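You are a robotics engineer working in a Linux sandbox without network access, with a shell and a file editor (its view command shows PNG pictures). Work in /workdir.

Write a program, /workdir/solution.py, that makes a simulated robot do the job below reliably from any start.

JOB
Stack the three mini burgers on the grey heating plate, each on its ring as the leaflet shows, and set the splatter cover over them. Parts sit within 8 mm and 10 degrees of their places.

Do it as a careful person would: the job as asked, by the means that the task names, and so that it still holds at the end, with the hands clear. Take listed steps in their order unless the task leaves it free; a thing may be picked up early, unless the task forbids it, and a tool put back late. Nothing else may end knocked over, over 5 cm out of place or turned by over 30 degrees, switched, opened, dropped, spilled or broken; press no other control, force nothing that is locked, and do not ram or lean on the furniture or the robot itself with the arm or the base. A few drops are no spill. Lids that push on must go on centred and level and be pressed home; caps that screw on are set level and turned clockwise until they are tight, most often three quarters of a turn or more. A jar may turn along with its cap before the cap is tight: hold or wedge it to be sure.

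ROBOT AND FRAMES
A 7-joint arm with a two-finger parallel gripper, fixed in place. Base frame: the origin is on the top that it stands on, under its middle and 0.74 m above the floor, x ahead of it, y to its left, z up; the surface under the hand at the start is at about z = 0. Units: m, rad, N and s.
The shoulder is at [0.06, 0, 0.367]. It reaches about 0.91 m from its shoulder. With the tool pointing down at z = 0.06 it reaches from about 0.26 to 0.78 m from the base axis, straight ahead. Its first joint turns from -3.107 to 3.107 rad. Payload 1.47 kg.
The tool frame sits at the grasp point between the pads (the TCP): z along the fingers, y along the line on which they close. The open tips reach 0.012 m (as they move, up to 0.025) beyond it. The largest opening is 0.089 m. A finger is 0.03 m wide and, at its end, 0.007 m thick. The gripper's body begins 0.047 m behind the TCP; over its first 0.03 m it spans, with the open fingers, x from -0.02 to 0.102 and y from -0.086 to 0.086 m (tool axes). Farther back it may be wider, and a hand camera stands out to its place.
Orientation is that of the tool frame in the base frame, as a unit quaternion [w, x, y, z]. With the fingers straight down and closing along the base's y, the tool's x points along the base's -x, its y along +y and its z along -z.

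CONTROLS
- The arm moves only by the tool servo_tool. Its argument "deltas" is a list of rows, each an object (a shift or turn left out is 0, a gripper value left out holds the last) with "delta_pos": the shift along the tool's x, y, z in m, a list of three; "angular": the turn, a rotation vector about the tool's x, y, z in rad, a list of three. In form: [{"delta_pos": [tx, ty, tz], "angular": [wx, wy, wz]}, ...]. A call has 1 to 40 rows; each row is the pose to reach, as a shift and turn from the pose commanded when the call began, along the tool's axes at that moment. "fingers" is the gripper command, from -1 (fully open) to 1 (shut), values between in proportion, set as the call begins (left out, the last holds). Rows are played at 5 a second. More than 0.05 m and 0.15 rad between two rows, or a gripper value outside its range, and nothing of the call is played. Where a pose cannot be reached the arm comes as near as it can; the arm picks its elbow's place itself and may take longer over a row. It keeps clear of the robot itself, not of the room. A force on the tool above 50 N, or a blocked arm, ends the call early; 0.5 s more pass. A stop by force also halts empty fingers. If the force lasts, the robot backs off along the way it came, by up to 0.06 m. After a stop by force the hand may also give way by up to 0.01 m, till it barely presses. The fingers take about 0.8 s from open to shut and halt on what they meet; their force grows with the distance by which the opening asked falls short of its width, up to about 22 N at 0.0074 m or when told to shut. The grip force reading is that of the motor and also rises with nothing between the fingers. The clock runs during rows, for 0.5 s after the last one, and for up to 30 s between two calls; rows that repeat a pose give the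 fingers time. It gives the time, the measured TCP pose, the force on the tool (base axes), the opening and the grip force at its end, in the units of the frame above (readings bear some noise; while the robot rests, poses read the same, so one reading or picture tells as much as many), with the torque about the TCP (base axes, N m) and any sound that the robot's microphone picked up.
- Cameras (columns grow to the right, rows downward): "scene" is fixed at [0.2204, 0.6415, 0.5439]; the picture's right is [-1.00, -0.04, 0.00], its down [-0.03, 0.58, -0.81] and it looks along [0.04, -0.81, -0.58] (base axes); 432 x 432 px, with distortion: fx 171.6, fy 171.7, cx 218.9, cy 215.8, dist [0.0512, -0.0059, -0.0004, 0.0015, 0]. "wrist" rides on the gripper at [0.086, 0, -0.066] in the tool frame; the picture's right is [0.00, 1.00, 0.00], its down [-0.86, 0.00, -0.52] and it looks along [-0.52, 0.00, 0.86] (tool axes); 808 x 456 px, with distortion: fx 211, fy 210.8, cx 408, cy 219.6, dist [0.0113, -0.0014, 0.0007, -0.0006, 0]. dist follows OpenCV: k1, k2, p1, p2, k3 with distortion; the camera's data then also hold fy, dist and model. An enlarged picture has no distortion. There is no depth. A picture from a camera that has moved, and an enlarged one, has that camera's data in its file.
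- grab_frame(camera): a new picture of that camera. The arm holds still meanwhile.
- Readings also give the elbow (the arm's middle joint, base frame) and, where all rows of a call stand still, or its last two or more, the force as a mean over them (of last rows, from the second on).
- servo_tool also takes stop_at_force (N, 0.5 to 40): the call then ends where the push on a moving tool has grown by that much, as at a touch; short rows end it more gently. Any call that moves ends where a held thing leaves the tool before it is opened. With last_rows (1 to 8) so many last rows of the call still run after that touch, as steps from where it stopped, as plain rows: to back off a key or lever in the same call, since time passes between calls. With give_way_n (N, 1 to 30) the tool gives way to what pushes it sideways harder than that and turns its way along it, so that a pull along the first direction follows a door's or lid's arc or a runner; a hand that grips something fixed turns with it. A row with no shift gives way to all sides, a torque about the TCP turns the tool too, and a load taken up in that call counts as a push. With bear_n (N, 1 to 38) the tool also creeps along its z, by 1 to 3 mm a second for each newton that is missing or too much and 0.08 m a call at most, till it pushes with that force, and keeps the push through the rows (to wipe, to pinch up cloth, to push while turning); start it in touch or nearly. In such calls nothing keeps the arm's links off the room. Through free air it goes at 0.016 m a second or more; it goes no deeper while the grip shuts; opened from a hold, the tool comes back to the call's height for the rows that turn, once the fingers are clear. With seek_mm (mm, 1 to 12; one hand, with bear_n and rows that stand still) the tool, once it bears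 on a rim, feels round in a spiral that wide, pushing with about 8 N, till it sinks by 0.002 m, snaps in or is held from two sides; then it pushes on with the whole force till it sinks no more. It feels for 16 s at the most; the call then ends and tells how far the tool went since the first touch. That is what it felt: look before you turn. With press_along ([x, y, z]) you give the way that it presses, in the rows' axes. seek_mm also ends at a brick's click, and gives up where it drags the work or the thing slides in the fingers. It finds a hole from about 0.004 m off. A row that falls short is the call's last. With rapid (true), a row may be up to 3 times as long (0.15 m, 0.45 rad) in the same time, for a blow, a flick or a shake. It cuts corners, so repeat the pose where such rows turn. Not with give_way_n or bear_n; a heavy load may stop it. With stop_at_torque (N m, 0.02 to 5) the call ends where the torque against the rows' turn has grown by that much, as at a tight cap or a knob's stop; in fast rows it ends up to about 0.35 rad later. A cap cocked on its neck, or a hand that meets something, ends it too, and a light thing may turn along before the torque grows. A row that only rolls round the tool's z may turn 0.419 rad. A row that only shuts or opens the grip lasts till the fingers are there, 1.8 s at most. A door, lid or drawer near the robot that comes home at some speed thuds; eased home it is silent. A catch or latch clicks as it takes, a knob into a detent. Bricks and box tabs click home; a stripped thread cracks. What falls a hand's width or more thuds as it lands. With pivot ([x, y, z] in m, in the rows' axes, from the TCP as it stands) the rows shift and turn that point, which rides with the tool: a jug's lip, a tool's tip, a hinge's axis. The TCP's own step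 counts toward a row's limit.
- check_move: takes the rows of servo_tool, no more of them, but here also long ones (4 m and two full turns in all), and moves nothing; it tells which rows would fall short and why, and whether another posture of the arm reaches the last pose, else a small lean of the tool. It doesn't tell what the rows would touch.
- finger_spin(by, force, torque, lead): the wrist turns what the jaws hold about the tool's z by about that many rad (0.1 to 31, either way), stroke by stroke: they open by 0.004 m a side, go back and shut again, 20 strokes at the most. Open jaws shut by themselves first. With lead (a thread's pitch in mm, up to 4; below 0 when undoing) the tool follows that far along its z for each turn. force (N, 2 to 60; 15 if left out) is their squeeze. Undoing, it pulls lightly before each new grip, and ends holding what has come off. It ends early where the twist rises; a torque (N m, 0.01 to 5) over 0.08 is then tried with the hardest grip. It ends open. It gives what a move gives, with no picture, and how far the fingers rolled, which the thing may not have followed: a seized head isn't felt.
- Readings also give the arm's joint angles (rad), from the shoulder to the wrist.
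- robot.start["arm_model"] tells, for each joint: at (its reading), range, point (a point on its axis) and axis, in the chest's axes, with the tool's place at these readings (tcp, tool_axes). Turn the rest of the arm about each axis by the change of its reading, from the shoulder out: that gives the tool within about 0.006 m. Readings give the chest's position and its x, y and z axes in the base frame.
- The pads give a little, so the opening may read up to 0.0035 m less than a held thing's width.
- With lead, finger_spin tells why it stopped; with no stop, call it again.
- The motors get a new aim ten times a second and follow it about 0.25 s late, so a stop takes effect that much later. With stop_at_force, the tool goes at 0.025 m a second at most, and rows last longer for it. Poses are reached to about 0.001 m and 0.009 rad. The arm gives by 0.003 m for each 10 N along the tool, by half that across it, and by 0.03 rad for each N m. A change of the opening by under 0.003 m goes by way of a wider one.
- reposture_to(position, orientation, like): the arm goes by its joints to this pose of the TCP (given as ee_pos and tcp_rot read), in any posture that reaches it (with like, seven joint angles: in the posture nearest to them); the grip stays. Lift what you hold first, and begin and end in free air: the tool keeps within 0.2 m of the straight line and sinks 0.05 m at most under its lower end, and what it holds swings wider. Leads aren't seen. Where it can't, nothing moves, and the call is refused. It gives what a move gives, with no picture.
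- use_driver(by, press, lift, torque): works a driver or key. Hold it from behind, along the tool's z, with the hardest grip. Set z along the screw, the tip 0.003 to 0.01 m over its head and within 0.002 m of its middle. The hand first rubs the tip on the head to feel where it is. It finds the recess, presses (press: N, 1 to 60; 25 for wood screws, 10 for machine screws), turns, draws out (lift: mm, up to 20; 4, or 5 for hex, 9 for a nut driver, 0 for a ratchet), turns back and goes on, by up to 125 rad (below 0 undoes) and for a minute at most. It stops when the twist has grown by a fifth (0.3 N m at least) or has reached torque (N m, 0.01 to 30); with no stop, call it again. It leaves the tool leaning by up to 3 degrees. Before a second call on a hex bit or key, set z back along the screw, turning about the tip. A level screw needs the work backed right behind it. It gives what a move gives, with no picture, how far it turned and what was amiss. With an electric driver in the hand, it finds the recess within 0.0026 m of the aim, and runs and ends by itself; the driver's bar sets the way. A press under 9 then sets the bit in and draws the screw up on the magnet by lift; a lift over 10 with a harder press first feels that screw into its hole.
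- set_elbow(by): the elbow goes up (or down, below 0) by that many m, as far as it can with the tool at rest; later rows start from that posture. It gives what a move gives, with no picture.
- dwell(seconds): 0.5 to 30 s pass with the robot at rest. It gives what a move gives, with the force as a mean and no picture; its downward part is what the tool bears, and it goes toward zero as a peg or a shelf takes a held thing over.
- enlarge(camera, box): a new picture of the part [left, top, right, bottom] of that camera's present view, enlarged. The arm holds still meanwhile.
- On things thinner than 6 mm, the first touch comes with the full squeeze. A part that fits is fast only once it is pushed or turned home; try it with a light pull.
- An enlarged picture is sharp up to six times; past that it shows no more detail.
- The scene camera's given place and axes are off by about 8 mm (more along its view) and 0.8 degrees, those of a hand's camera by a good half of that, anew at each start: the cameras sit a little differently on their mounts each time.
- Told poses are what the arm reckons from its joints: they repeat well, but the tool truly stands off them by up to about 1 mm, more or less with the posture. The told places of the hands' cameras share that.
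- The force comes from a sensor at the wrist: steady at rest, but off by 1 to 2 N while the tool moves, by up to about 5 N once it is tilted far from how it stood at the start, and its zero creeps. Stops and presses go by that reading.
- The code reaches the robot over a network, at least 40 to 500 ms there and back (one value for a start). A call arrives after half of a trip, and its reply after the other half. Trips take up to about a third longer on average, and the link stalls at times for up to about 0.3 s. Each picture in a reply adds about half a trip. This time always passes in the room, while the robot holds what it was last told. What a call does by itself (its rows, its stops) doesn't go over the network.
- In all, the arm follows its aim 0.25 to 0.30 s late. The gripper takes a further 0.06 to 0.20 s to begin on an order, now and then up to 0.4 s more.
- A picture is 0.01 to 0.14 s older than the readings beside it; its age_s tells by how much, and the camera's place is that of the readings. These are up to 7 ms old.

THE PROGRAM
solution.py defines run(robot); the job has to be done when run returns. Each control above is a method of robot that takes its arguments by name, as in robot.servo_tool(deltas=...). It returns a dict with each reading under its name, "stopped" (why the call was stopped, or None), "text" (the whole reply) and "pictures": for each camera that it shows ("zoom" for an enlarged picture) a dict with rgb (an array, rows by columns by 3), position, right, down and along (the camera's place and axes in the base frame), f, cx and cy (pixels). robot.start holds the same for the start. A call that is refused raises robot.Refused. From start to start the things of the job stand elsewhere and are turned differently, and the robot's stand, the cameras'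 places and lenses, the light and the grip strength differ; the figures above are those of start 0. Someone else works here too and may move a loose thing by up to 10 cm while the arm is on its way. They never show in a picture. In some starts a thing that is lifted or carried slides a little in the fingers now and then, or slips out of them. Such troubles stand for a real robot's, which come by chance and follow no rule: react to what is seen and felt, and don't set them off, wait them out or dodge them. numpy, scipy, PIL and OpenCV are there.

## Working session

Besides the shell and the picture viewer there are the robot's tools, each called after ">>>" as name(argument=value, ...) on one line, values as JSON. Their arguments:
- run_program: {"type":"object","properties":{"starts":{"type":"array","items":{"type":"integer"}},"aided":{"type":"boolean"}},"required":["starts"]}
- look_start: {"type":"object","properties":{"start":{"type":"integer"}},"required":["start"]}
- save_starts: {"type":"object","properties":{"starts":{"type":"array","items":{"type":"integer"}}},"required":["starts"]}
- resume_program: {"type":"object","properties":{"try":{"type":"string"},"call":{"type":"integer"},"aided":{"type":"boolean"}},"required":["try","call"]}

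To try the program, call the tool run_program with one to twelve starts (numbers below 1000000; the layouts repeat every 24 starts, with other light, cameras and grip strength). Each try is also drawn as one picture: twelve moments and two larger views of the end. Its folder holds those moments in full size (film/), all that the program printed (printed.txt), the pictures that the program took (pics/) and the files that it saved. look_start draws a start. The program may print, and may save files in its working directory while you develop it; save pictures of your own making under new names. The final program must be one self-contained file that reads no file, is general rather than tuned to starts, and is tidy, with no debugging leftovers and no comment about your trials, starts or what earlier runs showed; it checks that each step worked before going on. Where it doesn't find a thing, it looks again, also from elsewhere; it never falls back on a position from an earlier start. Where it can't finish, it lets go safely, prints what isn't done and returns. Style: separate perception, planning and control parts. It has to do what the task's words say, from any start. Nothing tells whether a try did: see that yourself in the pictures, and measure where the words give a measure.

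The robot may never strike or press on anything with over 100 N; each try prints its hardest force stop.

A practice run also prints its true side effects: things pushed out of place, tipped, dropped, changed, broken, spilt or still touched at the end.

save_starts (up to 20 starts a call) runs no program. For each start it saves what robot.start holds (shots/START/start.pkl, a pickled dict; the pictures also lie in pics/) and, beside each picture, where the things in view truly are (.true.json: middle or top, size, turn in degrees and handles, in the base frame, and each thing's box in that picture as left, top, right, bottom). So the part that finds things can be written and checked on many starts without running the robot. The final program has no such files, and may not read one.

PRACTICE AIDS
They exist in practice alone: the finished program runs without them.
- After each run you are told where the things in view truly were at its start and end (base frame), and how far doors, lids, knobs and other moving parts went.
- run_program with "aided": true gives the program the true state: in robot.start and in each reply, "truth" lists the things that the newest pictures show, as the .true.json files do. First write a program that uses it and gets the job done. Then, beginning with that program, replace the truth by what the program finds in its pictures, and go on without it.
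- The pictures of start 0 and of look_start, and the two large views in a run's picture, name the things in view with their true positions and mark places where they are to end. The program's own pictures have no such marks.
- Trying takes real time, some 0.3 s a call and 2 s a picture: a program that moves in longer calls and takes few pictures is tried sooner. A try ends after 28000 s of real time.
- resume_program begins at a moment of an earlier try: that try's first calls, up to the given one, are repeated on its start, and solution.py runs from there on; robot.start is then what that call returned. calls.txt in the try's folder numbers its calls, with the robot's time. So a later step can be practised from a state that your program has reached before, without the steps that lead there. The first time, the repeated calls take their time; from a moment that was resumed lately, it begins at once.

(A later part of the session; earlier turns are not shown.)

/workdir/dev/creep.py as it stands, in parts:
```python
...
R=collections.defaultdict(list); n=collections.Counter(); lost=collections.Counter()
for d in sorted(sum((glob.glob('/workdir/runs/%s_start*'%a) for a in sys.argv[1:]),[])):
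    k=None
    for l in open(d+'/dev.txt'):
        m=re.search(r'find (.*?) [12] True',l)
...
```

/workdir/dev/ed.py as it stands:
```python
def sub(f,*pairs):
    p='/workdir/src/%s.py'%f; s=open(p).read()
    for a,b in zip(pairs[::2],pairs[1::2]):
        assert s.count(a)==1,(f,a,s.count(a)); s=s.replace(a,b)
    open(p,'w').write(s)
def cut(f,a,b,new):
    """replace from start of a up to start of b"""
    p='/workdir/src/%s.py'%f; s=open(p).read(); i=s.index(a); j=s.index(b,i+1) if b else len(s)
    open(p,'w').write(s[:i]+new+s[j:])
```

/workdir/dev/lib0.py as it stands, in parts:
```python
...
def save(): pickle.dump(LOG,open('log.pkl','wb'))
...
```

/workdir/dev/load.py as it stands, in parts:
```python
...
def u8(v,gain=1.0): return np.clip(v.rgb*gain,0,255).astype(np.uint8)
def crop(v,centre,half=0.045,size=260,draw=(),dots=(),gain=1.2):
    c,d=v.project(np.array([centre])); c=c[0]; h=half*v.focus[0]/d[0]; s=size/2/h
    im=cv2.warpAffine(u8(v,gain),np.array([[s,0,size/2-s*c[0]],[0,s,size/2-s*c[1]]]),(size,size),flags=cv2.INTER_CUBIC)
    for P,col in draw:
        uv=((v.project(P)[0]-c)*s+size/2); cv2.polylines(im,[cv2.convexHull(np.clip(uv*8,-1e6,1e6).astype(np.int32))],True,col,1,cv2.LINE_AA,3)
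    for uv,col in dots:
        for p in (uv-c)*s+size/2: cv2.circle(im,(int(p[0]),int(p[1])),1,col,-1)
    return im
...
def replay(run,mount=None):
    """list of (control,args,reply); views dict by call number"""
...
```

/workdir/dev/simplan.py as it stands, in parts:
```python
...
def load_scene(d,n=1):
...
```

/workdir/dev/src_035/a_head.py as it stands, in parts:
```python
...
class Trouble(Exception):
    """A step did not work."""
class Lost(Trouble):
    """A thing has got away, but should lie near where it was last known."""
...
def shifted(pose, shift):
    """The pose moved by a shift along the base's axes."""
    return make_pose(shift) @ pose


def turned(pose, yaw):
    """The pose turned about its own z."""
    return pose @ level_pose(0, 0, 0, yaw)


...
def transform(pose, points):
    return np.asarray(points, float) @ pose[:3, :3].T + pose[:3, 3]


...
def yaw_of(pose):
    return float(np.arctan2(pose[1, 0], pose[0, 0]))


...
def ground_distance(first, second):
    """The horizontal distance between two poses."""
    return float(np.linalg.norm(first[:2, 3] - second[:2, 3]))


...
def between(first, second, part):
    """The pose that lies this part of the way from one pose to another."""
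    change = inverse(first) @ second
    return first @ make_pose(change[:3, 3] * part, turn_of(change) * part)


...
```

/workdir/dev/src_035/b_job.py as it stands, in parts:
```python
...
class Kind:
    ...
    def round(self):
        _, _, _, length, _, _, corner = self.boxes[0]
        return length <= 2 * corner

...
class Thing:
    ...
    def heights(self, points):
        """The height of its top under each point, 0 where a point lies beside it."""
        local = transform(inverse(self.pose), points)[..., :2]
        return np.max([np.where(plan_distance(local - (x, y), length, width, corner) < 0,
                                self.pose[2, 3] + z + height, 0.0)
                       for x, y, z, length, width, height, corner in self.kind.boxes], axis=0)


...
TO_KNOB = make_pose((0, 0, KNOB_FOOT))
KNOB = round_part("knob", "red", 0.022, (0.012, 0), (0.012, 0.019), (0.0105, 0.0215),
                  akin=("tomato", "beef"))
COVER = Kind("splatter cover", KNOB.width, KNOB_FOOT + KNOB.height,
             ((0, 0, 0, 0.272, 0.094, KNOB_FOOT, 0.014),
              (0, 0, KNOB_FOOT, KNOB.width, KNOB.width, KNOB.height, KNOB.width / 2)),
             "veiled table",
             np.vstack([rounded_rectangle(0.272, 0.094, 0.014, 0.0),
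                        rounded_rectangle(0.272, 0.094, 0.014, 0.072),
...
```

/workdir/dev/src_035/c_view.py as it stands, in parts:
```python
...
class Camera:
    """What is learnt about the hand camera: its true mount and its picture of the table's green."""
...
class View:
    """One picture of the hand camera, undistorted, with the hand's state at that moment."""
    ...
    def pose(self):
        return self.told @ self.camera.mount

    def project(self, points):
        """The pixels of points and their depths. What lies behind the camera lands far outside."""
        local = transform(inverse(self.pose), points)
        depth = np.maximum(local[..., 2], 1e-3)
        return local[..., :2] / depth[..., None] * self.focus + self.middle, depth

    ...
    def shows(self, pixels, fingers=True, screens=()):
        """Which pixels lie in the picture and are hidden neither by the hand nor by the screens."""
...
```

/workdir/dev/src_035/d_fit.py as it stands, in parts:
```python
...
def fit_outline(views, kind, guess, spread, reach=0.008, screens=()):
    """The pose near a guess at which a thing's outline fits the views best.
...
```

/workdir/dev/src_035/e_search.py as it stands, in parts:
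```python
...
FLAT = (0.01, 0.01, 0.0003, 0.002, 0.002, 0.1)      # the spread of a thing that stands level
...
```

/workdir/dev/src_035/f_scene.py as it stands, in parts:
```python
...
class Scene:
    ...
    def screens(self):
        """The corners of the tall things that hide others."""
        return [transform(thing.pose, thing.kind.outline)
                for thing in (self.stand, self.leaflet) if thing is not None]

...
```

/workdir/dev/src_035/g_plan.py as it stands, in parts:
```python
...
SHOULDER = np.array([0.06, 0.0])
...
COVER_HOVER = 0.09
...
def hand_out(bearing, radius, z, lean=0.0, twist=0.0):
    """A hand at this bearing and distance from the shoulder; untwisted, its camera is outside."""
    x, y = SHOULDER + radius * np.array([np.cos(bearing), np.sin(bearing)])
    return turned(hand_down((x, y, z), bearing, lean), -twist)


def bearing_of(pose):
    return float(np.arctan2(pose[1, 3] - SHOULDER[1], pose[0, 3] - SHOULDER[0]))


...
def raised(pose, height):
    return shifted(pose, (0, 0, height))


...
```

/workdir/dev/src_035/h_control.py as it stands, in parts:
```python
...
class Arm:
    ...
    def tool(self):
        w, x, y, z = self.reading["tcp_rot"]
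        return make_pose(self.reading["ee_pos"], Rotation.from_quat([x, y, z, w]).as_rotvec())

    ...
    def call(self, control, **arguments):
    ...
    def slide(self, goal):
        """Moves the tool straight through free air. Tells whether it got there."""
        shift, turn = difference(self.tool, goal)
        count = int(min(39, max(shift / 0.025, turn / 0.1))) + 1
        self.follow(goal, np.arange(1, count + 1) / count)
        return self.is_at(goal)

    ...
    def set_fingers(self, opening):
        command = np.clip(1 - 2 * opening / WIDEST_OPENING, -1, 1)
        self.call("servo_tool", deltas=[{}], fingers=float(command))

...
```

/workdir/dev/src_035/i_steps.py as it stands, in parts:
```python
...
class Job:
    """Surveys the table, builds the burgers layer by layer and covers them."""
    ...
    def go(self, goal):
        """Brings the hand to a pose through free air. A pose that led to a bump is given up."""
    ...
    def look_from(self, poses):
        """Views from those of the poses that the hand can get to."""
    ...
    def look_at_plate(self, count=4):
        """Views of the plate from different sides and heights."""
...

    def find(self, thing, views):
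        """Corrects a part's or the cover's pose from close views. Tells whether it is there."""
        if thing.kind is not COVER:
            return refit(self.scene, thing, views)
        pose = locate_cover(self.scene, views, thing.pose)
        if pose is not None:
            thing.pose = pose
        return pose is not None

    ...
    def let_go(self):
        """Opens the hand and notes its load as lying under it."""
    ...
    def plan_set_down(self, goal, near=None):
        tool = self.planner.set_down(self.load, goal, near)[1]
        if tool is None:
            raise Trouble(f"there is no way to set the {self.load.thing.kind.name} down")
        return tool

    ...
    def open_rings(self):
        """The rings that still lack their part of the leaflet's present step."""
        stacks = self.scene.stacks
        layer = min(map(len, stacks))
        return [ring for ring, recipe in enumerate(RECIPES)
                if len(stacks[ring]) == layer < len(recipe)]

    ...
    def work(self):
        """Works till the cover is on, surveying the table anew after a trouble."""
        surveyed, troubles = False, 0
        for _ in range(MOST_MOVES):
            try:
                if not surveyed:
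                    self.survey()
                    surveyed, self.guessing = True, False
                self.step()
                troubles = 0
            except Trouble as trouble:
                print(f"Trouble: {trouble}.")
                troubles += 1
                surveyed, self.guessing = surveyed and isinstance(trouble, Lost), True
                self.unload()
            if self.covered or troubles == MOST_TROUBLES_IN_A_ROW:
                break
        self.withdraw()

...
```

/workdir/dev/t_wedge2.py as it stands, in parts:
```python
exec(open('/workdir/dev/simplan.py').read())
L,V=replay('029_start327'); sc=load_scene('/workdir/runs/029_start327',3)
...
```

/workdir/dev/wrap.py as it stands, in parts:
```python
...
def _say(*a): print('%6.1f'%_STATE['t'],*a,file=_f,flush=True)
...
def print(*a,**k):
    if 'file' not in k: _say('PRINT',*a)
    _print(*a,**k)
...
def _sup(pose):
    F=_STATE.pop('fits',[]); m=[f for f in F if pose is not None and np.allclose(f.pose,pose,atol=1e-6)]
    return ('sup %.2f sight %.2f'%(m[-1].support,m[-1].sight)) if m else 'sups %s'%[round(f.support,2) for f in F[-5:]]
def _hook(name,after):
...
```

View /tmp/a.png

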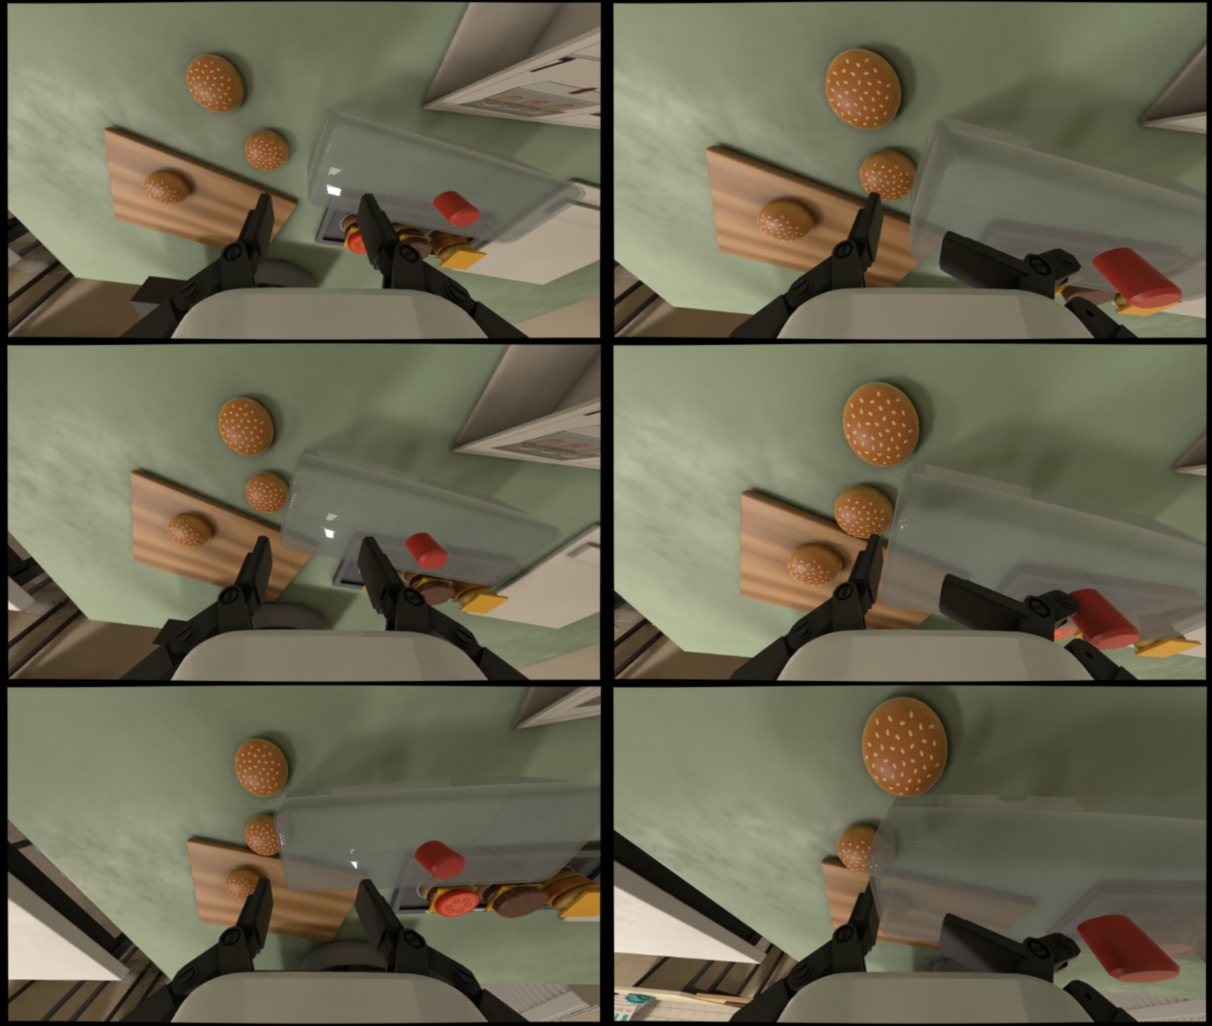

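```bash
cd /workdir && cat src/e_search.py src/c_view.py | cut -c1-130 | grep -v "^ *(.*), *$" ; cat > /tmp/t6.py <<'E'
exec(open('/workdir/dev/simplan.py').read())
d='/workdir/runs/035_start345'
L,V=replay(d); sc=load_scene(d,1); print('survey',sc.cover.pose[:3,3],np.degrees(yaw_of(sc.cover.pose)))
for n in V.ids:
    if n>290: break
    v=V[n]
    k=transform(sc.cover.pose,[(0,0,0.095)]); px=v.project(k)[0][None]
    if not v.shows(px,screens=sc.screens()).all(): continue
    f=fit_outline([v],KNOB,sc.cover.pose@TO_KNOB,FLAT,0.008,sc.screens())
    print(n,'dist %.2f'%np.linalg.norm(v.pose[:3,3]-k[0]),'sup %.2f'%f.support,((f.pose-sc.cover.pose)[:2,3]*1000).round(0),end=' | ')
E
python /tmp/t6.py
```

```text
# =============================================================================
# Perception: finding things
# =============================================================================

CELL = 0.004
CELLS = np.stack(np.meshgrid(np.arange(-0.3, 1.0, CELL), np.arange(-0.96, 0.96, CELL), [0.0],
                             indexing="ij"), -1)[:, :, 0]
FLAT = (0.01, 0.01, 0.0003, 0.002, 0.002, 0.1)      # the spread of a thing that stands level


class Chart:
    """The shades on a level plane, as the views show them together."""

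    def __init__(self, views, z, screens=()):
        points = CELLS + (0, 0, z)
        total = np.zeros(points.shape[:2] + (len(COLOURS),), np.float32)
        weight = np.full(points.shape[:2], 1e-3, np.float32)
        for view in views:
            pixels = view.project(points)[0]
            shown = view.shows(pixels, screens=screens)
            rays = view.pose[:3, 3] - points[shown]
            trust = (rays[:, 2] / np.linalg.norm(rays, axis=1)) ** 4 / (rays ** 2).sum(1)
            total[shown] += view.shares_of(view.colours_at(pixels)[shown]) * trust[:, None]
            weight[shown] += trust
        self.shares = total / weight[..., None]

    def share(self, *colours):
        return share_of(self.shares, *colours)

    def table(self):
        """The cells on the table: those within the hull of its green."""
        green = cv2.erode((self.share("table") > 0.5).astype(np.uint8), np.ones((7, 7)))
        cells = np.zeros_like(green)
        if green.any():
            cv2.fillConvexPoly(cells, cv2.convexHull(cv2.findNonZero(green)), 1)
        return cells > 0


def stencil(size, yaw=0.0):
    """The (x, y) of a square of cells about a middle, in axes turned by yaw."""
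    steps = np.arange(-int(size / CELL), int(size / CELL) + 1) * CELL
    grid = lattice(steps, steps, [0]).reshape(len(steps), len(steps), 3)
    return transform(level_pose(0, 0, 0, -yaw), grid)[..., :2]


def response(shares, inner, outer):
    """For each cell, by how much the shares under the inner stencil exceed the outer one's."""
    kernel = inner / inner.sum() - outer / outer.sum()
    return cv2.filter2D(shares.astype(np.float32), -1, kernel.astype(np.float32),
                        borderType=cv2.BORDER_CONSTANT)


def best_match(shares, allowed, yaws, pattern):
    """The pose and the score of the best match of a pattern, which makes stencils for a yaw."""
    best = (-1.0, None)
    for yaw in yaws:
        scores = np.where(allowed, response(shares, *pattern(yaw)), -1)
        cell = np.unravel_index(scores.argmax(), scores.shape)
        if scores[cell] > best[0]:
            best = (scores[cell], level_pose(*CELLS[cell], yaw))
    return best[::-1]


def find_slab(chart, kind, allowed):
    """The rough pose of a flat rectangular thing, or None."""
    def pattern(yaw):
        distance = plan_distance(stencil(0.21, yaw), *kind.boxes[0][3:5])
        return distance < 0, (distance > 0.004) & (distance < 0.024)

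    pose, score = best_match(chart.share(kind.colour) * allowed, allowed,
                             np.radians(np.arange(0, 180, 3)), pattern)
    return pose if score > 0.3 else None


def find_leaflet(chart, allowed):
    """The rough pose of the leaflet, from the straight foot at which the table's green ends."""
    def pattern(yaw):
        x, y = np.moveaxis(stencil(0.26, yaw), -1, 0)
        paper = (np.abs(x) < LEAFLET.width / 2) & (y > 0) & (y < 0.05)
        return paper, ~paper & (np.abs(x) < LEAFLET.width / 2 + 0.04) & (y > -0.025) & (y < 0.05)

    paper = chart.share("white", "crumb", "grey") * allowed
    pose, score = best_match(paper, allowed, np.radians(np.arange(-180, 1, 3)), pattern)
    return pose if score > 0.2 else None


def find_cover(views, allowed, screens):
    """The rough pose of the clear cover: its red knob, then the turn of the veil about it."""
    distance = np.linalg.norm(stencil(0.04), axis=-1)
    spot = distance < 0.012, (distance > 0.026) & (distance < 0.036)
    red = Chart(views, KNOB_FOOT + 0.015, screens).share(KNOB.colour)
    knob, score = best_match(red, allowed, [0], lambda _: spot)
    if score < 0.3:
        return None
    knob = fit_outline(views, KNOB, shifted(knob, (0, 0, KNOB_FOOT)), FLAT, screens=screens).pose

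    def pattern(yaw):
        distance = plan_distance(stencil(0.18, yaw), *COVER.boxes[0][3:5])
        return distance < 0, (distance > 0.004) & (distance < 0.03)

    at_knob = np.abs(CELLS - knob[:3, 3])[..., :2].max(-1) <= CELL / 2
    veil = Chart(views, KNOB_FOOT / 2, screens).share(COVER.colour)
    match, _ = best_match(veil, at_knob, np.radians(np.arange(0, 180, 2)), pattern)
    return level_pose(*knob[:2, 3], 0, yaw_of(match))


def find_parts(chart, allowed):
    """Where the chart shows parts, best first, as (score, kind, rough pose)."""
    distance = np.linalg.norm(stencil(0.05), axis=-1)
    around = (distance > 0.036) & (distance < 0.046)
    peaks = []
    for kind in PARTS:
        inner = (distance < 0.024) & (distance > (0.014 if kind is ONION else -1))
        scores = np.where(allowed, response(chart.share(kind.colour), inner, around), 0)
        tops = (scores > 0.2) & (scores == cv2.dilate(scores, np.ones((9, 9))))
        peaks += [(float(scores[tuple(cell)]), kind, level_pose(*CELLS[tuple(cell)]))
                  for cell in np.argwhere(tops)]
    found = []
    for peak in sorted(peaks, key=lambda peak: -peak[0]):
        if all(ground_distance(peak[2], other[2]) > 0.035 for other in found):
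            found.append(peak)
    return found


# =============================================================================
# Perception: colours and views
# =============================================================================

# A tone is (log red/green, log green/blue, log green), each less that of the table's green.
# A colour has one or more shades. A shade has a weight, a mean tone, three spreads and three
# drifts: of the first hue with the brightness, and of the second with brightness and first hue.
SHADES = (
)
SHADE_DATA = np.array([row[1:] for row in SHADES], np.float32)
COLOURS = list(dict.fromkeys(row[0] for row in SHADES))
SHADE_COLOURS = np.array([[row[0] == colour for colour in COLOURS] for row in SHADES], np.float32)


def raw_tones(rgb):
    red, green, blue = np.moveaxis(np.log(rgb + 4), -1, 0)
    return np.stack([red - green, green - blue, green], -1)


def colour_shares(tones):
    """How likely each of the COLOURS is for each tone."""
    weight, mean, spread, drift = np.split(SHADE_DATA.T, [1, 4, 7])
    first, second, light = (tones[..., axis, None] - mean[axis] for axis in range(3))
    distance = ((light / spread[2]) ** 2 + ((first - drift[0] * light) / spread[0]) ** 2
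                + ((second - drift[1] * light - drift[2] * first) / spread[1]) ** 2)
    odds = ((1 + distance / 6) ** -4.5 * (weight[0] / spread.prod(0))) @ SHADE_COLOURS
    return odds / (odds.sum(-1, keepdims=True) + 0.02)


def share_of(shares, *colours):
    return shares[..., [COLOURS.index(colour) for colour in colours]].sum(-1)


class Camera:
    """What is learnt about the hand camera: its true mount and its picture of the table's green."""

    def __init__(self):
        self.mount, self.calibrated = np.eye(4), False
        self.table_tone = np.zeros(3, np.float32)

    def balance(self, views):
        tones = raw_tones(np.vstack([view.rgb[::4, ::4].reshape(-1, 3) for view in views]))
        green = (tones[:, 0] - 0.45 * tones[:, 1] < -0.085) & (tones[:, 2] > 3.7)
        if green.sum() < 500:
            raise Trouble("the table does not show in the pictures")
        self.table_tone = np.median(tones[green], axis=0)


class View:
    """One picture of the hand camera, undistorted, with the hand's state at that moment."""

    def __init__(self, camera, picture, tool, opening):
        self.camera, self.tool, self.opening = camera, tool, opening
        self.focus = np.array([picture["f"], picture.get("fy", picture["f"])])
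        self.middle = np.array([picture["cx"], picture["cy"]]) - 0.5
        axes = np.c_[picture["right"], picture["down"], picture["along"]]
        self.told = make_pose(picture["position"], turn_of(axes))
        lens = np.r_[np.c_[np.diag(self.focus), self.middle], [(0, 0, 1)]]
        distortion = np.array(picture.get("dist", [0.0] * 5), float)
        rgb = np.asarray(picture["rgb"], np.float32)
        self.rgb = cv2.GaussianBlur(cv2.undistort(rgb, lens, distortion), (0, 0), 0.7)
        self.frame = cv2.undistort(np.ones_like(rgb[..., 0]), lens, distortion)

    @property
    def pose(self):
        return self.told @ self.camera.mount

    def project(self, points):
        """The pixels of points and their depths. What lies behind the camera lands far outside."""
        local = transform(inverse(self.pose), points)
        depth = np.maximum(local[..., 2], 1e-3)
        return local[..., :2] / depth[..., None] * self.focus + self.middle, depth

    def colours_at(self, pixels):
        return sample(self.rgb, pixels)

    def tones_of(self, colours):
        return raw_tones(colours) - self.camera.table_tone

    def shares_of(self, colours):
        return colour_shares(self.tones_of(colours))

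    def part_ahead(self, corners):
        """The corners of that part of a convex body which lies ahead of the camera."""
        depth = transform(inverse(self.pose), corners)[:, 2:] - 0.02
        ahead = depth[:, 0] > 0
        parts = depth[ahead, None] / (depth[ahead, None] - depth[~ahead])
        cuts = corners[ahead, None] + parts * (corners[~ahead] - corners[ahead, None])
        return np.vstack([corners[ahead], cuts.reshape(-1, 3)])

    def shows(self, pixels, fingers=True, screens=()):
        """Which pixels lie in the picture and are hidden neither by the hand nor by the screens."""
        hidden = [transform(self.tool, lattice((0.0, 0.034), (-0.055, 0.055), (PALM, PALM - 0.02)))]
        if fingers:
            hidden += [transform(self.tool, piece) for piece in finger_pieces(self.opening)]
        mask = self.frame.copy()
        for points in filter(len, map(self.part_ahead, hidden + list(screens))):
            corners = np.clip(self.project(points)[0], -1e4, 1e4).astype(np.int32)
            cv2.fillConvexPoly(mask, cv2.convexHull(corners), 0)
        return sample(cv2.erode(mask, np.ones((7, 7)), borderValue=0), pixels) > 0.99


def sample(image, pixels):
    """The image's values at these pixels, which come as a table of rows."""
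    return cv2.remap(image, np.clip(pixels, -9, 9999).astype(np.float32), None, cv2.INTER_LINEAR)


def finger_pieces(opening):
    """The corners of the fingers' convex pieces in the tool frame."""
    sections = finger_sections(opening)
    return [np.vstack([lattice((-0.016, 0.016), (side * inner, side * outer), [z])
                       for z, inner, outer in pair])
            for side in (-1, 1) for pair in zip(sections, sections[1:])]
survey [ 0.4281 -0.2011  0.    ] 88.0
6 dist 0.42 sup 1.00 [1. 1.] | 16 dist 0.25 sup 1.00 [-0. -0.] | 20 dist 0.17 sup 1.00 [-1. -1.] | 97 dist 0.16 sup 0.00 [0. 0.] | 102 dist 0.17 sup 0.00 [0. 0.] | 252 dist 0.24 sup 0.00 [0. 0.] | 272 dist 0.27 sup 0.00 [0. 0.] | 277 dist 0.29 sup 0.00 [0. 0.] | 
```

```bash
cd /workdir && cat > /tmp/t7.py <<'E'
exec(open('/workdir/dev/simplan.py').read())
import re
for d in sorted(sum([glob.glob('/workdir/runs/%s_start*'%r) for r in sys.argv[1:]],[])):
    try: T=open(d+'/dev.txt').read(); sc=load_scene(d,1)
    except Exception as e: continue
    m=re.search(r'#(\d+) find splatter cover \d (\w+) at \[(.*?)\]',T)
    last=int(m[1]) if m else 9999
    L,V=replay(d); out=[]; seen=0; tot=0
    for n in V.ids:
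        if n>last: break
        v=V[n]; tot+=1
        f=fit_outline([v],KNOB,sc.cover.pose@TO_KNOB,FLAT,0.008,sc.screens())
        sh=ground_distance(f.pose,sc.cover.pose)
        if f.sight>0.7:
            seen+=1
            if f.support<0.6 or sh>0.005: out.append('%d:%.1f/%.2f/%.0f'%(n,f.sight,f.support,sh*1000))
        del V[n]
    print(os.path.basename(d),'seen %d/%d'%(seen,tot),m and m[2],' '.join(out[:14]),flush=True)
E
(python /tmp/t7.py 024 025 028 > /tmp/o1.txt 2>&1 &) ; python /tmp/t7.py 029 035 022 > /tmp/o2.txt 2>&1; sleep 20; cat /tmp/o1.txt /tmp/o2.txt
```

```text
024_start110 seen 6/77 True 
024_start112 seen 11/75 True 118:1.0/0.83/8 284:1.0/1.00/9 287:1.0/0.97/18
024_start113 seen 8/71 True 68:1.0/0.91/11 285:1.0/0.91/8
024_start120 seen 10/86 True 
024_start121 seen 27/129 None 283:1.0/0.98/7 286:1.0/0.91/12
024_start127 seen 11/79 True 296:1.0/0.94/5 330:0.8/0.92/6
024_start132 seen 9/75 True 
024_start134 seen 7/79 True 341:1.0/1.00/7 344:1.0/1.00/18
024_start136 seen 14/86 True 169:0.9/0.30/12 192:1.0/0.03/1 248:1.0/0.30/16 289:1.0/0.12/27 343:1.0/1.00/21 350:1.0/0.16/17 352:0.8/0.18/8 354:1.0/0.12/8 443:1.0/0.27/18 445:1.0/0.44/15
024_start137 seen 9/73 True 61:1.0/0.88/6 292:1.0/0.83/7
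024_start140 seen 6/71 True 
024_start142 seen 5/79 True 
025_start147 seen 10/75 True 185:0.7/0.91/10 206:1.0/0.86/6
025_start148 seen 9/77 True 107:1.0/0.86/6 149:0.7/0.91/7
025_start149 seen 11/81 True 114:0.8/0.83/9 326:0.8/0.92/5 345:1.0/0.89/12
025_start150 seen 6/77 True 
025_start152 seen 7/77 True 104:1.0/0.81/10
025_start153 seen 10/77 True 47:1.0/1.00/6 302:1.0/0.92/5
025_start154 seen 20/77 True 85:1.0/0.97/11 328:1.0/0.77/6
025_start157 seen 4/73 True 
025_start159 seen 7/73 True 100:1.0/0.88/7
025_start163 seen 8/75 True 164:0.8/0.76/5
025_start165 seen 7/81 True 62:1.0/0.94/9
025_start167 seen 8/71 True 148:1.0/0.98/7 235:1.0/0.95/13 295:1.0/0.98/7
028_start208 seen 9/77 True 244:1.0/0.94/7 289:1.0/0.98/10 292:0.9/0.73/22
028_start212 seen 69/202 None 
028_start213 seen 7/79 True 62:1.0/1.00/9
028_start214 seen 9/93 True 
028_start215 seen 17/90 True 117:1.0/0.84/13 120:0.7/0.87/26 241:1.0/0.88/7 263:1.0/0.97/9 296:1.0/0.97/15
028_start216 seen 6/73 True 185:1.0/1.00/5
028_start217 seen 11/93 True 320:1.0/0.95/10 323:0.9/0.74/19 377:1.0/0.80/5
028_start218 seen 6/81 True 367:0.7/0.89/17
028_start219 seen 8/73 True 180:0.8/0.83/7 325:0.8/0.83/7
028_start220 seen 8/75 True 
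028_start221 seen 9/79 True 106:1.0/0.88/12 300:1.0/0.91/6
028_start232 seen 19/103 True 170:0.9/0.87/22 243:1.0/0.98/6 394:1.0/0.98/11 397:0.9/0.80/21
022_start109 seen 5/73 True 201:0.8/0.85/12
022_start110 seen 3/63 None 
022_start111 seen 9/73 True 103:1.0/0.89/7 124:0.8/0.98/8 253:1.0/0.86/8
022_start112 seen 22/96 None 126:1.0/0.86/8 255:0.7/0.84/8 260:0.8/0.83/8 368:1.0/1.00/14 375:1.0/1.00/13 377:0.9/1.00/14 379:1.0/1.00/12 471:1.0/1.00/20 474:1.0/0.86/30 484:1.0/0.81/9 489:1.0/0.84/9 537:1.0/0.85/10 542:0.9/0.82/10
022_start113 seen 3/17 None 
022_start114 seen 18/84 True 136:1.0/0.94/17 181:1.0/0.83/8
022_start118 seen 6/75 True 
022_start49 seen 16/90 True 288:1.0/0.98/9 291:1.0/0.94/15
022_start50 seen 6/79 True 387:0.8/0.83/22
022_start56 seen 9/75 True 187:0.9/0.81/8 301:0.8/0.87/7 319:1.0/0.83/13
022_start59 seen 13/92 True 192:0.9/0.00/0 195:1.0/0.00/0 343:1.0/0.00/0 352:1.0/0.00/0 358:0.7/0.04/5 360:1.0/0.00/0 363:1.0/0.00/0 416:1.0/0.00/0 419:1.0/0.00/0 433:1.0/0.00/0 435:1.0/0.00/0
022_start60 seen 9/75 True 
029_start324 seen 11/75 True 
029_start325 seen 8/71 True 193:0.8/0.83/7
029_start326 seen 10/77 True 139:0.8/1.00/10 159:1.0/0.97/8 195:1.0/1.00/10 278:0.8/0.86/7 281:1.0/1.00/16
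029_start327 seen 39/142 None 98:1.0/0.86/9
029_start328 seen 16/89 True 112:1.0/0.98/9 115:0.9/0.80/17 139:1.0/0.61/17 294:1.0/0.97/9 311:1.0/0.98/10 314:1.0/0.94/17
029_start329 seen 8/73 True 63:1.0/0.92/9 283:1.0/0.86/7
029_start330 seen 21/88 True 220:0.8/0.89/7 223:1.0/0.94/10 258:1.0/0.81/6 280:1.0/0.92/5 283:1.0/0.94/13 301:1.0/0.95/6 323:1.0/0.84/11 343:1.0/1.00/7 346:1.0/0.88/18
029_start331 seen 11/75 True 79:1.0/0.84/6 164:0.9/0.89/7 200:0.7/1.00/6
029_start332 seen 8/71 True 120:1.0/0.89/16 123:1.0/0.64/24
029_start333 seen 7/79 False 61:1.0/0.98/6 137:0.9/0.22/21 335:1.0/0.00/0 337:1.0/0.00/0
029_start334 seen 4/75 True 
029_start335 seen 11/75 True 167:1.0/0.84/14 226:1.0/1.00/9 256:1.0/0.89/18 259:1.0/0.69/29 292:1.0/1.00/8
035_start341 seen 14/98 True 
035_start342 seen 12/83 True 276:1.0/0.95/6 349:0.8/0.86/6 370:0.8/0.90/21
035_start343 seen 8/77 True 279:1.0/0.95/6
035_start344 seen 7/77 True 
035_start345 seen 12/89 True 272:1.0/0.00/0 277:1.0/0.00/0 296:1.0/0.00/0 300:1.0/0.00/0 304:1.0/0.00/0 306:0.9/0.00/0 337:1.0/0.00/0 340:1.0/0.00/0 356:1.0/0.00/0
035_start346 seen 19/75 True 88:0.8/0.94/10 317:1.0/0.83/7
035_start347 seen 10/85 True 214:1.0/0.92/9 328:0.8/0.91/9
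035_start348 seen 12/75 True 289:1.0/1.00/7
035_start349 seen 5/71 True 152:1.0/0.86/15
035_start350 seen 12/86 True 224:1.0/0.95/6 307:0.9/0.86/6 310:1.0/0.98/14
035_start351 seen 9/71 True 93:1.0/0.84/12 115:1.0/0.78/20
035_start352 seen 12/75 True 111:1.0/0.98/10 114:0.9/0.81/19 140:1.0/0.67/15 265:1.0/1.00/13 268:1.0/0.89/22
```

```bash
cd /workdir && cat > /tmp/t8.py <<'E'
exec(open('/workdir/dev/simplan.py').read())
from PIL import Image
ims=[]; cr=[]
for d in sorted(glob.glob('/workdir/runs/035_start*')+glob.glob('/workdir/runs/029_start*')):
    L=pickle.load(open(d+'/replay.pkl','rb')); sc=load_scene(d,1)
    p=dict(L[0][2]['pictures']['scene']); p['rgb']=cv2.imdecode(p['rgb'],1)
    cam=Camera(); v=View(cam,p,np.eye(4),0.089)
    k=transform(sc.cover.pose,(0,0,0.092))
    c=crop(v,k,0.14,200,draw=[(transform(sc.cover.pose@TO_KNOB,KNOB.outline),(0,255,255))],gain=1)
    cr.append(c); ims.append(u8(v))
    print(d[-3:],p['position'],k.round(2),'px/24mm %.1f'%(v.focus[0]*.024/v.project(k[None])[1][0]))
Image.fromarray(np.vstack([np.hstack(cr[i:i+6]) for i in (0,6,12,18)]+[np.hstack([cv2.resize(i,(400,400)) for i in ims[-10:-7]])])).save('/tmp/a.png')
E
python /tmp/t8.py
```

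```text
324 [0.4007 0.4921 0.5432] [ 0.44 -0.2   0.09] px/24mm 4.9
325 [ 0.4023 -0.4963  0.7004] [0.49 0.04 0.09] px/24mm 5.1
326 [ 0.3984 -0.6437  0.5419] [ 0.44 -0.02  0.09] px/24mm 5.8
327 [0.4001 0.6439 0.7015] [0.45 0.18 0.09] px/24mm 4.9
328 [ 0.2226 -0.495   0.5412] [0.41 0.03 0.09] px/24mm 5.7
329 [ 0.2209 -0.4966  0.7002] [ 0.46 -0.2   0.09] px/24mm 5.5
330 [ 0.3994 -0.4928  0.5425] [0.41 0.15 0.09] px/24mm 5.0
331 [ 0.0542 -0.6456  0.5415] [ 0.44 -0.16  0.09] px/24mm 4.5
332 [0.3973 0.6468 0.7004] [0.45 0.27 0.09] px/24mm 6.3
333 [ 0.3981 -0.496   0.7006] [ 0.45 -0.13  0.09] px/24mm 6.2
334 [ 0.221  -0.493   0.5424] [0.44 0.15 0.09] px/24mm 4.4
335 [0.2223 0.4972 0.7003] [0.44 0.16 0.09] px/24mm 5.3
341 [ 0.3991 -0.645   0.7009] [ 0.45 -0.22  0.09] px/24mm 5.1
342 [ 0.2224 -0.4977  0.7002] [ 0.42 -0.16  0.09] px/24mm 5.1
343 [0.2214 0.6436 0.7018] [0.45 0.26 0.09] px/24mm 6.0
344 [ 0.0543 -0.4978  0.5408] [ 0.46 -0.21  0.09] px/24mm 5.2
345 [ 0.3984 -0.6454  0.5408] [ 0.43 -0.2   0.09] px/24mm 5.8
346 [ 0.3976 -0.4994  0.5399] [ 0.43 -0.23  0.09] px/24mm 7.3
347 [0.0531 0.6444 0.5417] [0.43 0.2  0.09] px/24mm 4.6
348 [ 0.2232 -0.6462  0.7008] [ 0.44 -0.2   0.09] px/24mm 4.9
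349 [ 0.3987 -0.4943  0.7014] [0.49 0.04 0.09] px/24mm 4.8
350 [ 0.2234 -0.6441  0.5421] [ 0.44 -0.02  0.09] px/24mm 4.3
351 [ 0.4017 -0.495   0.701 ] [0.45 0.18 0.09] px/24mm 4.4
352 [ 0.2229 -0.4942  0.5417] [0.41 0.03 0.09] px/24mm 4.9
```

View /tmp/a.png

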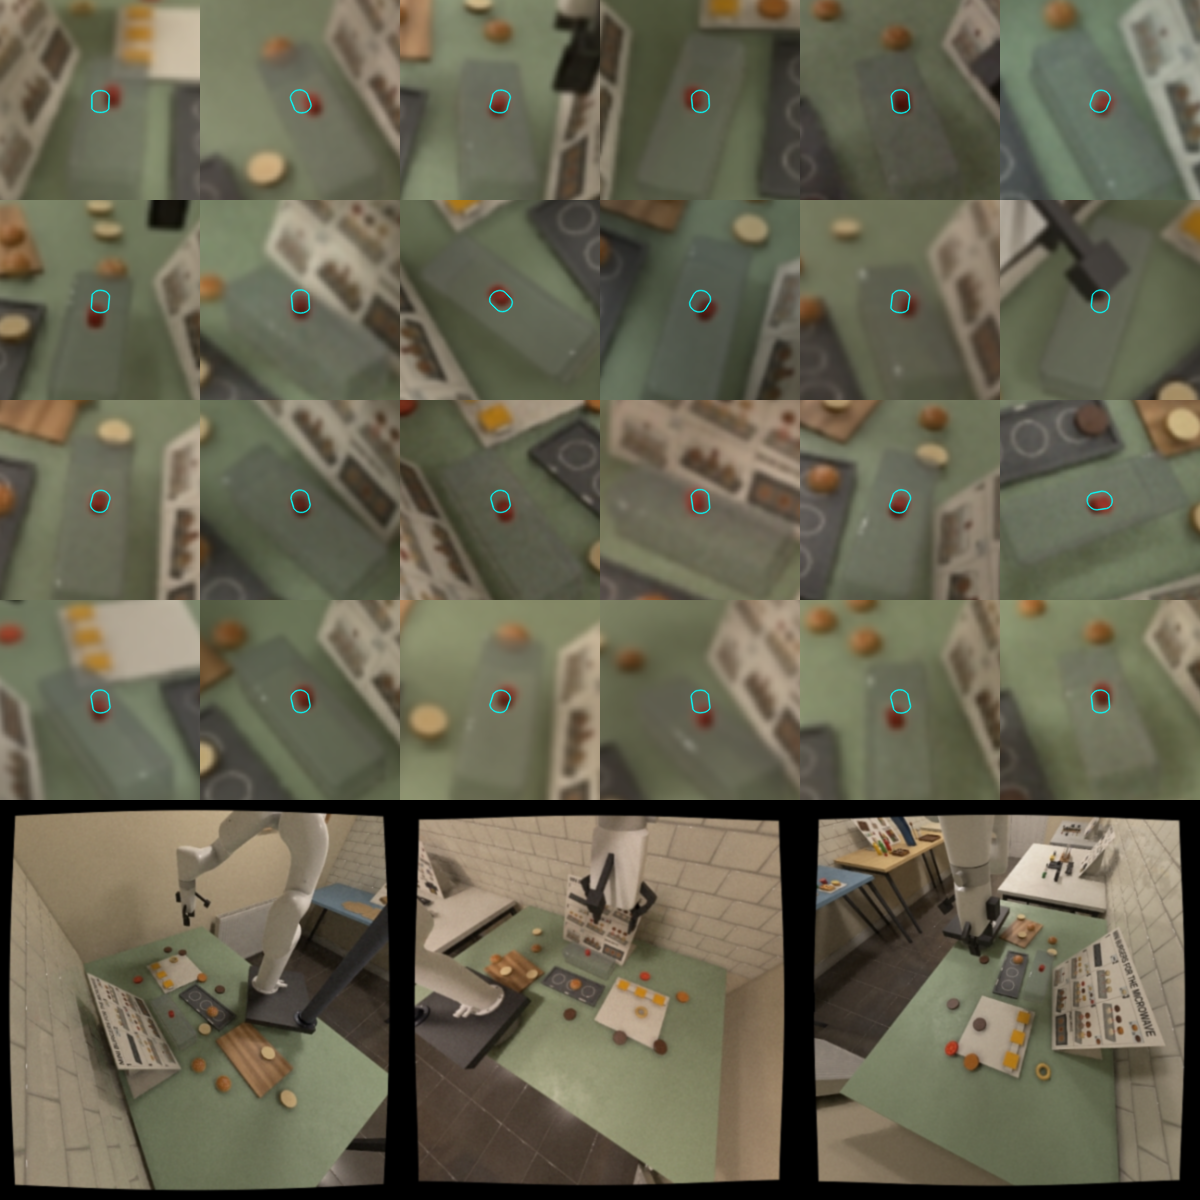

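```bash
cd /workdir && cat > /tmp/t9.py <<'E'
import pickle,glob,os,numpy as np,collections
n=0; cnt=collections.Counter()
for d in sorted(glob.glob('/workdir/runs/0[123]*_start*')):
    try: L=pickle.load(open(d+'/replay.pkl','rb'))
    except Exception: continue
    P=collections.defaultdict(list)
    for i,(c,k,r) in enumerate(L):
        if isinstance(r,dict):
            for t in r.get('truth') or []:
                if t['name'] in('leaflet','heating plate','bun board','fillings board'): P[t['name']].append((i,*t['centre'][:2]))
    n+=bool(P)
    for k,v in P.items():
        v=np.array(v); dd=np.linalg.norm(v[:,1:]-v[0,1:],axis=1); cnt[k]+=1
        if dd.max()>0.003: print(os.path.basename(d),k,'%.0f mm'%(dd.max()*1000),'first at',v[np.argmax(dd>0.003),0])
print(n,cnt)
E
python /tmp/t9.py
```

```text
020_start50 heating plate 4 mm first at 153.0
021_start50 heating plate 4 mm first at 505.0
021_start98 heating plate 5 mm first at 567.0
028_start217 heating plate 30 mm first at 57.0
168 Counter({'heating plate': 168, 'bun board': 5, 'leaflet': 5, 'fillings board': 5})
```

```bash
cd /workdir && ls -d runs/02[2-9]_* runs/03[3-5]_* | wc -l; grep -l "Done" runs/02[2-9]_*/printed.txt runs/03[3-5]_*/printed.txt | wc -l; grep -c "cover is not in the hand" runs/0[23]*/printed.txt | grep -v ":0"; cat runs/02[2-9]_*/printed.txt runs/03[3-5]_*/printed.txt | grep "not in the hand" | sort | uniq -c; for r in 026_start208 033_start313; do cat runs/$r/printed.txt | uniq -c | tail -8; done; ls runs/026_start208 runs/026_start208/film
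```

```text
106
87
runs/026_start208/printed.txt:1
runs/033_start313/printed.txt:1
runs/034_start322/printed.txt:1
runs/035_start349/printed.txt:1
      1 Setting down failed: the cheddar square is not in the hand.
      8 Trouble: the bun base is not in the hand.
     20 Trouble: the bun top is not in the hand.
      5 Trouble: the cheddar square is not in the hand.
      1 Trouble: the chicken fillet is not in the hand.
      3 Trouble: the onion ring is not in the hand.
      7 Trouble: the patty is not in the hand.
      4 Trouble: the splatter cover is not in the hand.
      9 Trouble: the tomato slice is not in the hand.
      1 Trouble: the upturned bun base is not in the hand.
      1 Trouble: the upturned bun is not in the hand.
      1 Trouble: the upturned bun top is not in the hand.
      1 Trouble: the hand does not get where it should.
      1 Trouble: the bun top met something on its way down.
      1 Trouble: the splatter cover is not in the hand.
      1 Trouble: the splatter cover is not where it was.
      5 Trouble: there is no way to grip the splatter cover.
      1 Not done: the cover is not in its place.
      1 Trouble: the splatter cover is not in the hand.
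      1 Done: the three burgers are stacked and covered.
runs/026_start208:
calls.txt
film
film.png
pics
printed.txt
solution.py

runs/026_start208/film:
00_0s.png
01_56s.png
02_95s.png
03_137s.png
04_195s.png
05_274s.png
06_422s.png
07_587s.png
08_771s.png
09_904s.png
10_1086s.png
11_1223s.png
```

```bash
cd /workdir && for r in 033_start313 034_start322; do echo == $r; grep -B7 -A9 "cover is not in the hand" runs/$r/dev.txt | cut -c1-165; done; tail -n +330 runs/026_start208/calls.txt | head -40 | cut -c1-200
```

```text
== 033_start313
 828.0 #479 find splatter cover 1 True at [ 0.4195 -0.2105  0.0518] tilt 0 sup 0.81 sight 1.00
 831.8 #482 find splatter cover 1 True at [ 0.4194 -0.2103  0.0524] tilt 0 sup 0.81 sight 0.89
 831.8 #482 find splatter cover 2 True at [ 0.4196 -0.2104  0.0526] tilt 0 sup 0.81 sight 0.95
 831.8 grip twist 0.65 lean 0.00 in hand [ -0.    0.  107.4]
 840.1 squeeze 0.0200 0.0239 16.3
 842.4 #487 STOP servo_tool stopped in row 2: the held thing left the tool; the commanded pose is now the measured one None [0.4, -0.6, 0.5]
 850.3 let go twist 0.65 [-0.58  0.13  0.05  2.44 -0.01  0.57 -0.65] [0.6, -0.7, 0.3]
 850.3 PRINT Trouble: the splatter cover is not in the hand.
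 856.2 #497 find splatter cover 1 True at [ 0.4207 -0.2127  0.0515] tilt 0 sup 0.77 sight 1.00
 859.6 #500 find splatter cover 1 True at [ 0.421  -0.2124  0.0521] tilt 0 sup 0.75 sight 0.88
 859.6 #500 find splatter cover 2 True at [ 0.4209 -0.2125  0.0521] tilt 0 sup 0.75 sight 0.94
 859.6 grip twist 0.35 lean -0.00 in hand [  0.   -0.  107.4]
 868.4 squeeze 0.0200 0.0235 16.5
 874.1 #509 held [  0.5   0.5 108.3] w 0.0235 g 16.2 at [ 0.2718 -0.2007  0.1463] tilt 1 sup 0.58 sight 0.85
 874.1 place False heating plate [-0.8  0. ] turn 0.001 sup 0.89 sight 1.00
 881.0 let go twist 0.50 [-0.71 -0.06 -0.04  2.87 -0.03  0.34 -0.47] [0.9, -0.6, 0.0]
 882.4 #515 find splatter cover 1 True at [ 0.2738 -0.2006  0.0583] tilt 0 sup 0.75 sight 0.91
== 034_start322
 966.7 adopted bun top
 972.5 #577 find splatter cover 1 True at [ 0.4262 -0.2309  0.0518] tilt 0 sup 0.73 sight 1.00
 976.8 #580 find splatter cover 1 True at [ 0.4267 -0.2317  0.0529] tilt 0 sup 0.78 sight 0.89
 976.8 #580 find splatter cover 2 True at [ 0.4266 -0.231   0.0532] tilt 0 sup 0.73 sight 0.95
 976.8 grip twist 0.63 lean -0.00 in hand [  0.    0.  107.4]
 984.5 squeeze 0.0200 0.024 16.3
 993.6 let go twist 0.62 [-0.67  0.17  0.11  2.38 -0.04  0.59 -0.6 ] [-0.6, -0.6, 0.0]
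 993.6 PRINT Trouble: the splatter cover is not in the hand.
 999.3 #595 find splatter cover 1 True at [ 0.4227 -0.2289  0.0517] tilt 0 sup 0.75 sight 1.00
1002.7 #598 find splatter cover 1 True at [ 0.4227 -0.2291  0.0529] tilt 0 sup 0.79 sight 0.89
1002.7 #598 find splatter cover 2 True at [ 0.4228 -0.2288  0.0532] tilt 0 sup 0.79 sight 0.94
1002.7 grip twist 0.33 lean 0.00 in hand [ -0.    0.  107.4]
1011.0 squeeze 0.0200 0.0236 14.2
1016.9 #607 held [ -0.7   0.7 109.1] w 0.0236 g 14.1 at [ 0.2922 -0.2554  0.146 ] tilt 0 sup 0.71 sight 0.87
1016.9 place False heating plate [-1.4  0.2] turn 0.001 sup 0.86 sight 1.00
1022.6 #610 STOP servo_tool stopped in row 9: the force on the tool changed by as much as was asked; the commanded pose now lies on the row's line, as far along as t
1023.5 short 0.0009
330 543.7 s servo_tool
331 545.3 s servo_tool
332 545.5 s grab_frame
333 551.9 s reposture_to
334 552.0 s grab_frame
335 554.1 s servo_tool
336 555.6 s servo_tool
337 555.7 s grab_frame
338 557.2 s servo_tool
339 560.7 s servo_tool
340 562.0 s servo_tool
341 563.1 s dwell
342 564.3 s servo_tool
343 565.6 s reposture_to
344 567.4 s reposture_to
345 569.2 s reposture_to
346 570.2 s reposture_to
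347 570.4 s grab_frame
348 571.6 s servo_tool
349 574.0 s servo_tool
350 575.3 s servo_tool
351 576.4 s servo_tool
352 576.5 s grab_frame
353 582.5 s reposture_to
354 584.3 s reposture_to
355 587.5 s reposture_to
356 587.6 s grab_frame
357 591.2 s servo_tool
358 592.6 s servo_tool
359 592.8 s grab_frame
360 595.2 s servo_tool
361 598.7 s servo_tool
362 599.9 s servo_tool
363 601.1 s dwell
364 602.3 s servo_tool
365 604.3 s reposture_to
366 606.8 s reposture_to
367 608.4 s reposture_to
368 610.0 s reposture_to
369 611.6 s reposture_to
```

View /workdir/runs/026_start208/film/10_1086s.png

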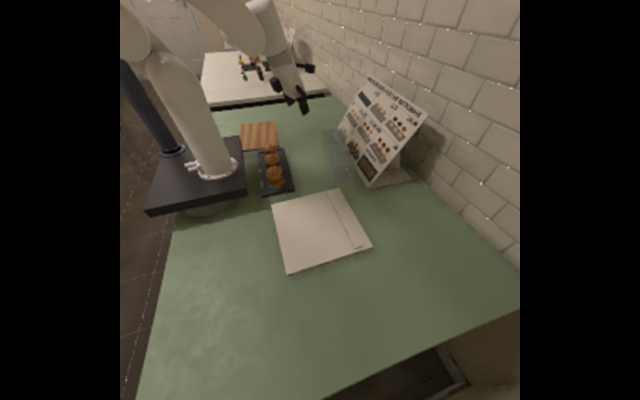

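```bash
cd /workdir && python - <<'E'
exec(open('dev/ed.py').read())
sub('i_steps','''    def find(self, thing, views):
''','''    def check_cover(self):
        """Raises a Trouble if the cover, which is tall enough to be in the way, has moved."""
        cover = self.scene.cover
        radius = np.linalg.norm(cover.pose[:2, 3] - SHOULDER) - 0.08
        views = self.look_from([hand_out(bearing_of(cover.pose), max(radius, 0.33), 0.21, 0.3)])
        if views and not self.find(cover, views):
            raise Trouble("the splatter cover is not where it was")

    def find(self, thing, views):
''','''                troubles = 0
            except''','''                troubles = 0
                if self.open_rings():
                    self.check_cover()
            except''')
E
cat > dev/exp_cover.py <<'E'

# ---- experiment: let the cover go part-way, then recover ----
MOST_TROUBLES_IN_A_ROW=4
_put0=Job.put
def _put(self,goal):
    if self.load.thing.kind is COVER and self.scene.plate.heights(goal[None,:3,3])[0] and _STATE.setdefault('drops',0)<DROPS:
        rng=_STATE.setdefault('rng',np.random.default_rng(int(abs(self.scene.plate.pose[0,3])*1e6)))
        _STATE['drops']+=1
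        end=raised(self.plan_set_down(goal),COVER_HOVER); start=self.arm.tool.copy(); start[2,3]=end[2,3]
        part=rng.uniform(0.35,0.95); pose=turned(shifted(between(start,end,part),(*rng.normal(0,0.008,2),0)),rng.normal(0,0.1))
        self.go(pose); _say('DROP part %.2f'%part,(self.arm.tool@self.load.pose)[:3,3].round(3),'force',self.arm.reading['wrist_force'])
        self.arm.set_fingers(0.04); self.arm.call('dwell',seconds=1.0); self.let_go(); self.arm.call('grab_frame',camera='scene')
        self.arm.slide(raised(self.arm.tool,0.06))
        raise Lost('the cover was let go on purpose')
    return _put0(self,goal)
DROPS=2
Job.put=_put
_work0=Job.work
def _work(self):
    _work0(self)
    if not self.covered:
        self.arm.call('enlarge',camera='scene',box=[108,130,324,346])
        self.look_at_plate()
Job.work=_work
E
cat dev/build.py; python dev/build.py exp_cover
```

```text
import glob,sys
s=''.join(open(f).read() for f in sorted(glob.glob('/workdir/src/*.py')))
if 'final' not in sys.argv: s+=open('/workdir/dev/wrap.py').read()
for a in sys.argv[1:]:
    if a!='final': s+=open('/workdir/dev/%s.py'%a).read()
open('/workdir/solution.py','w').write(s); compile(s,'solution.py','exec'); print(len(s.splitlines()),'lines')
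2247 lines
```

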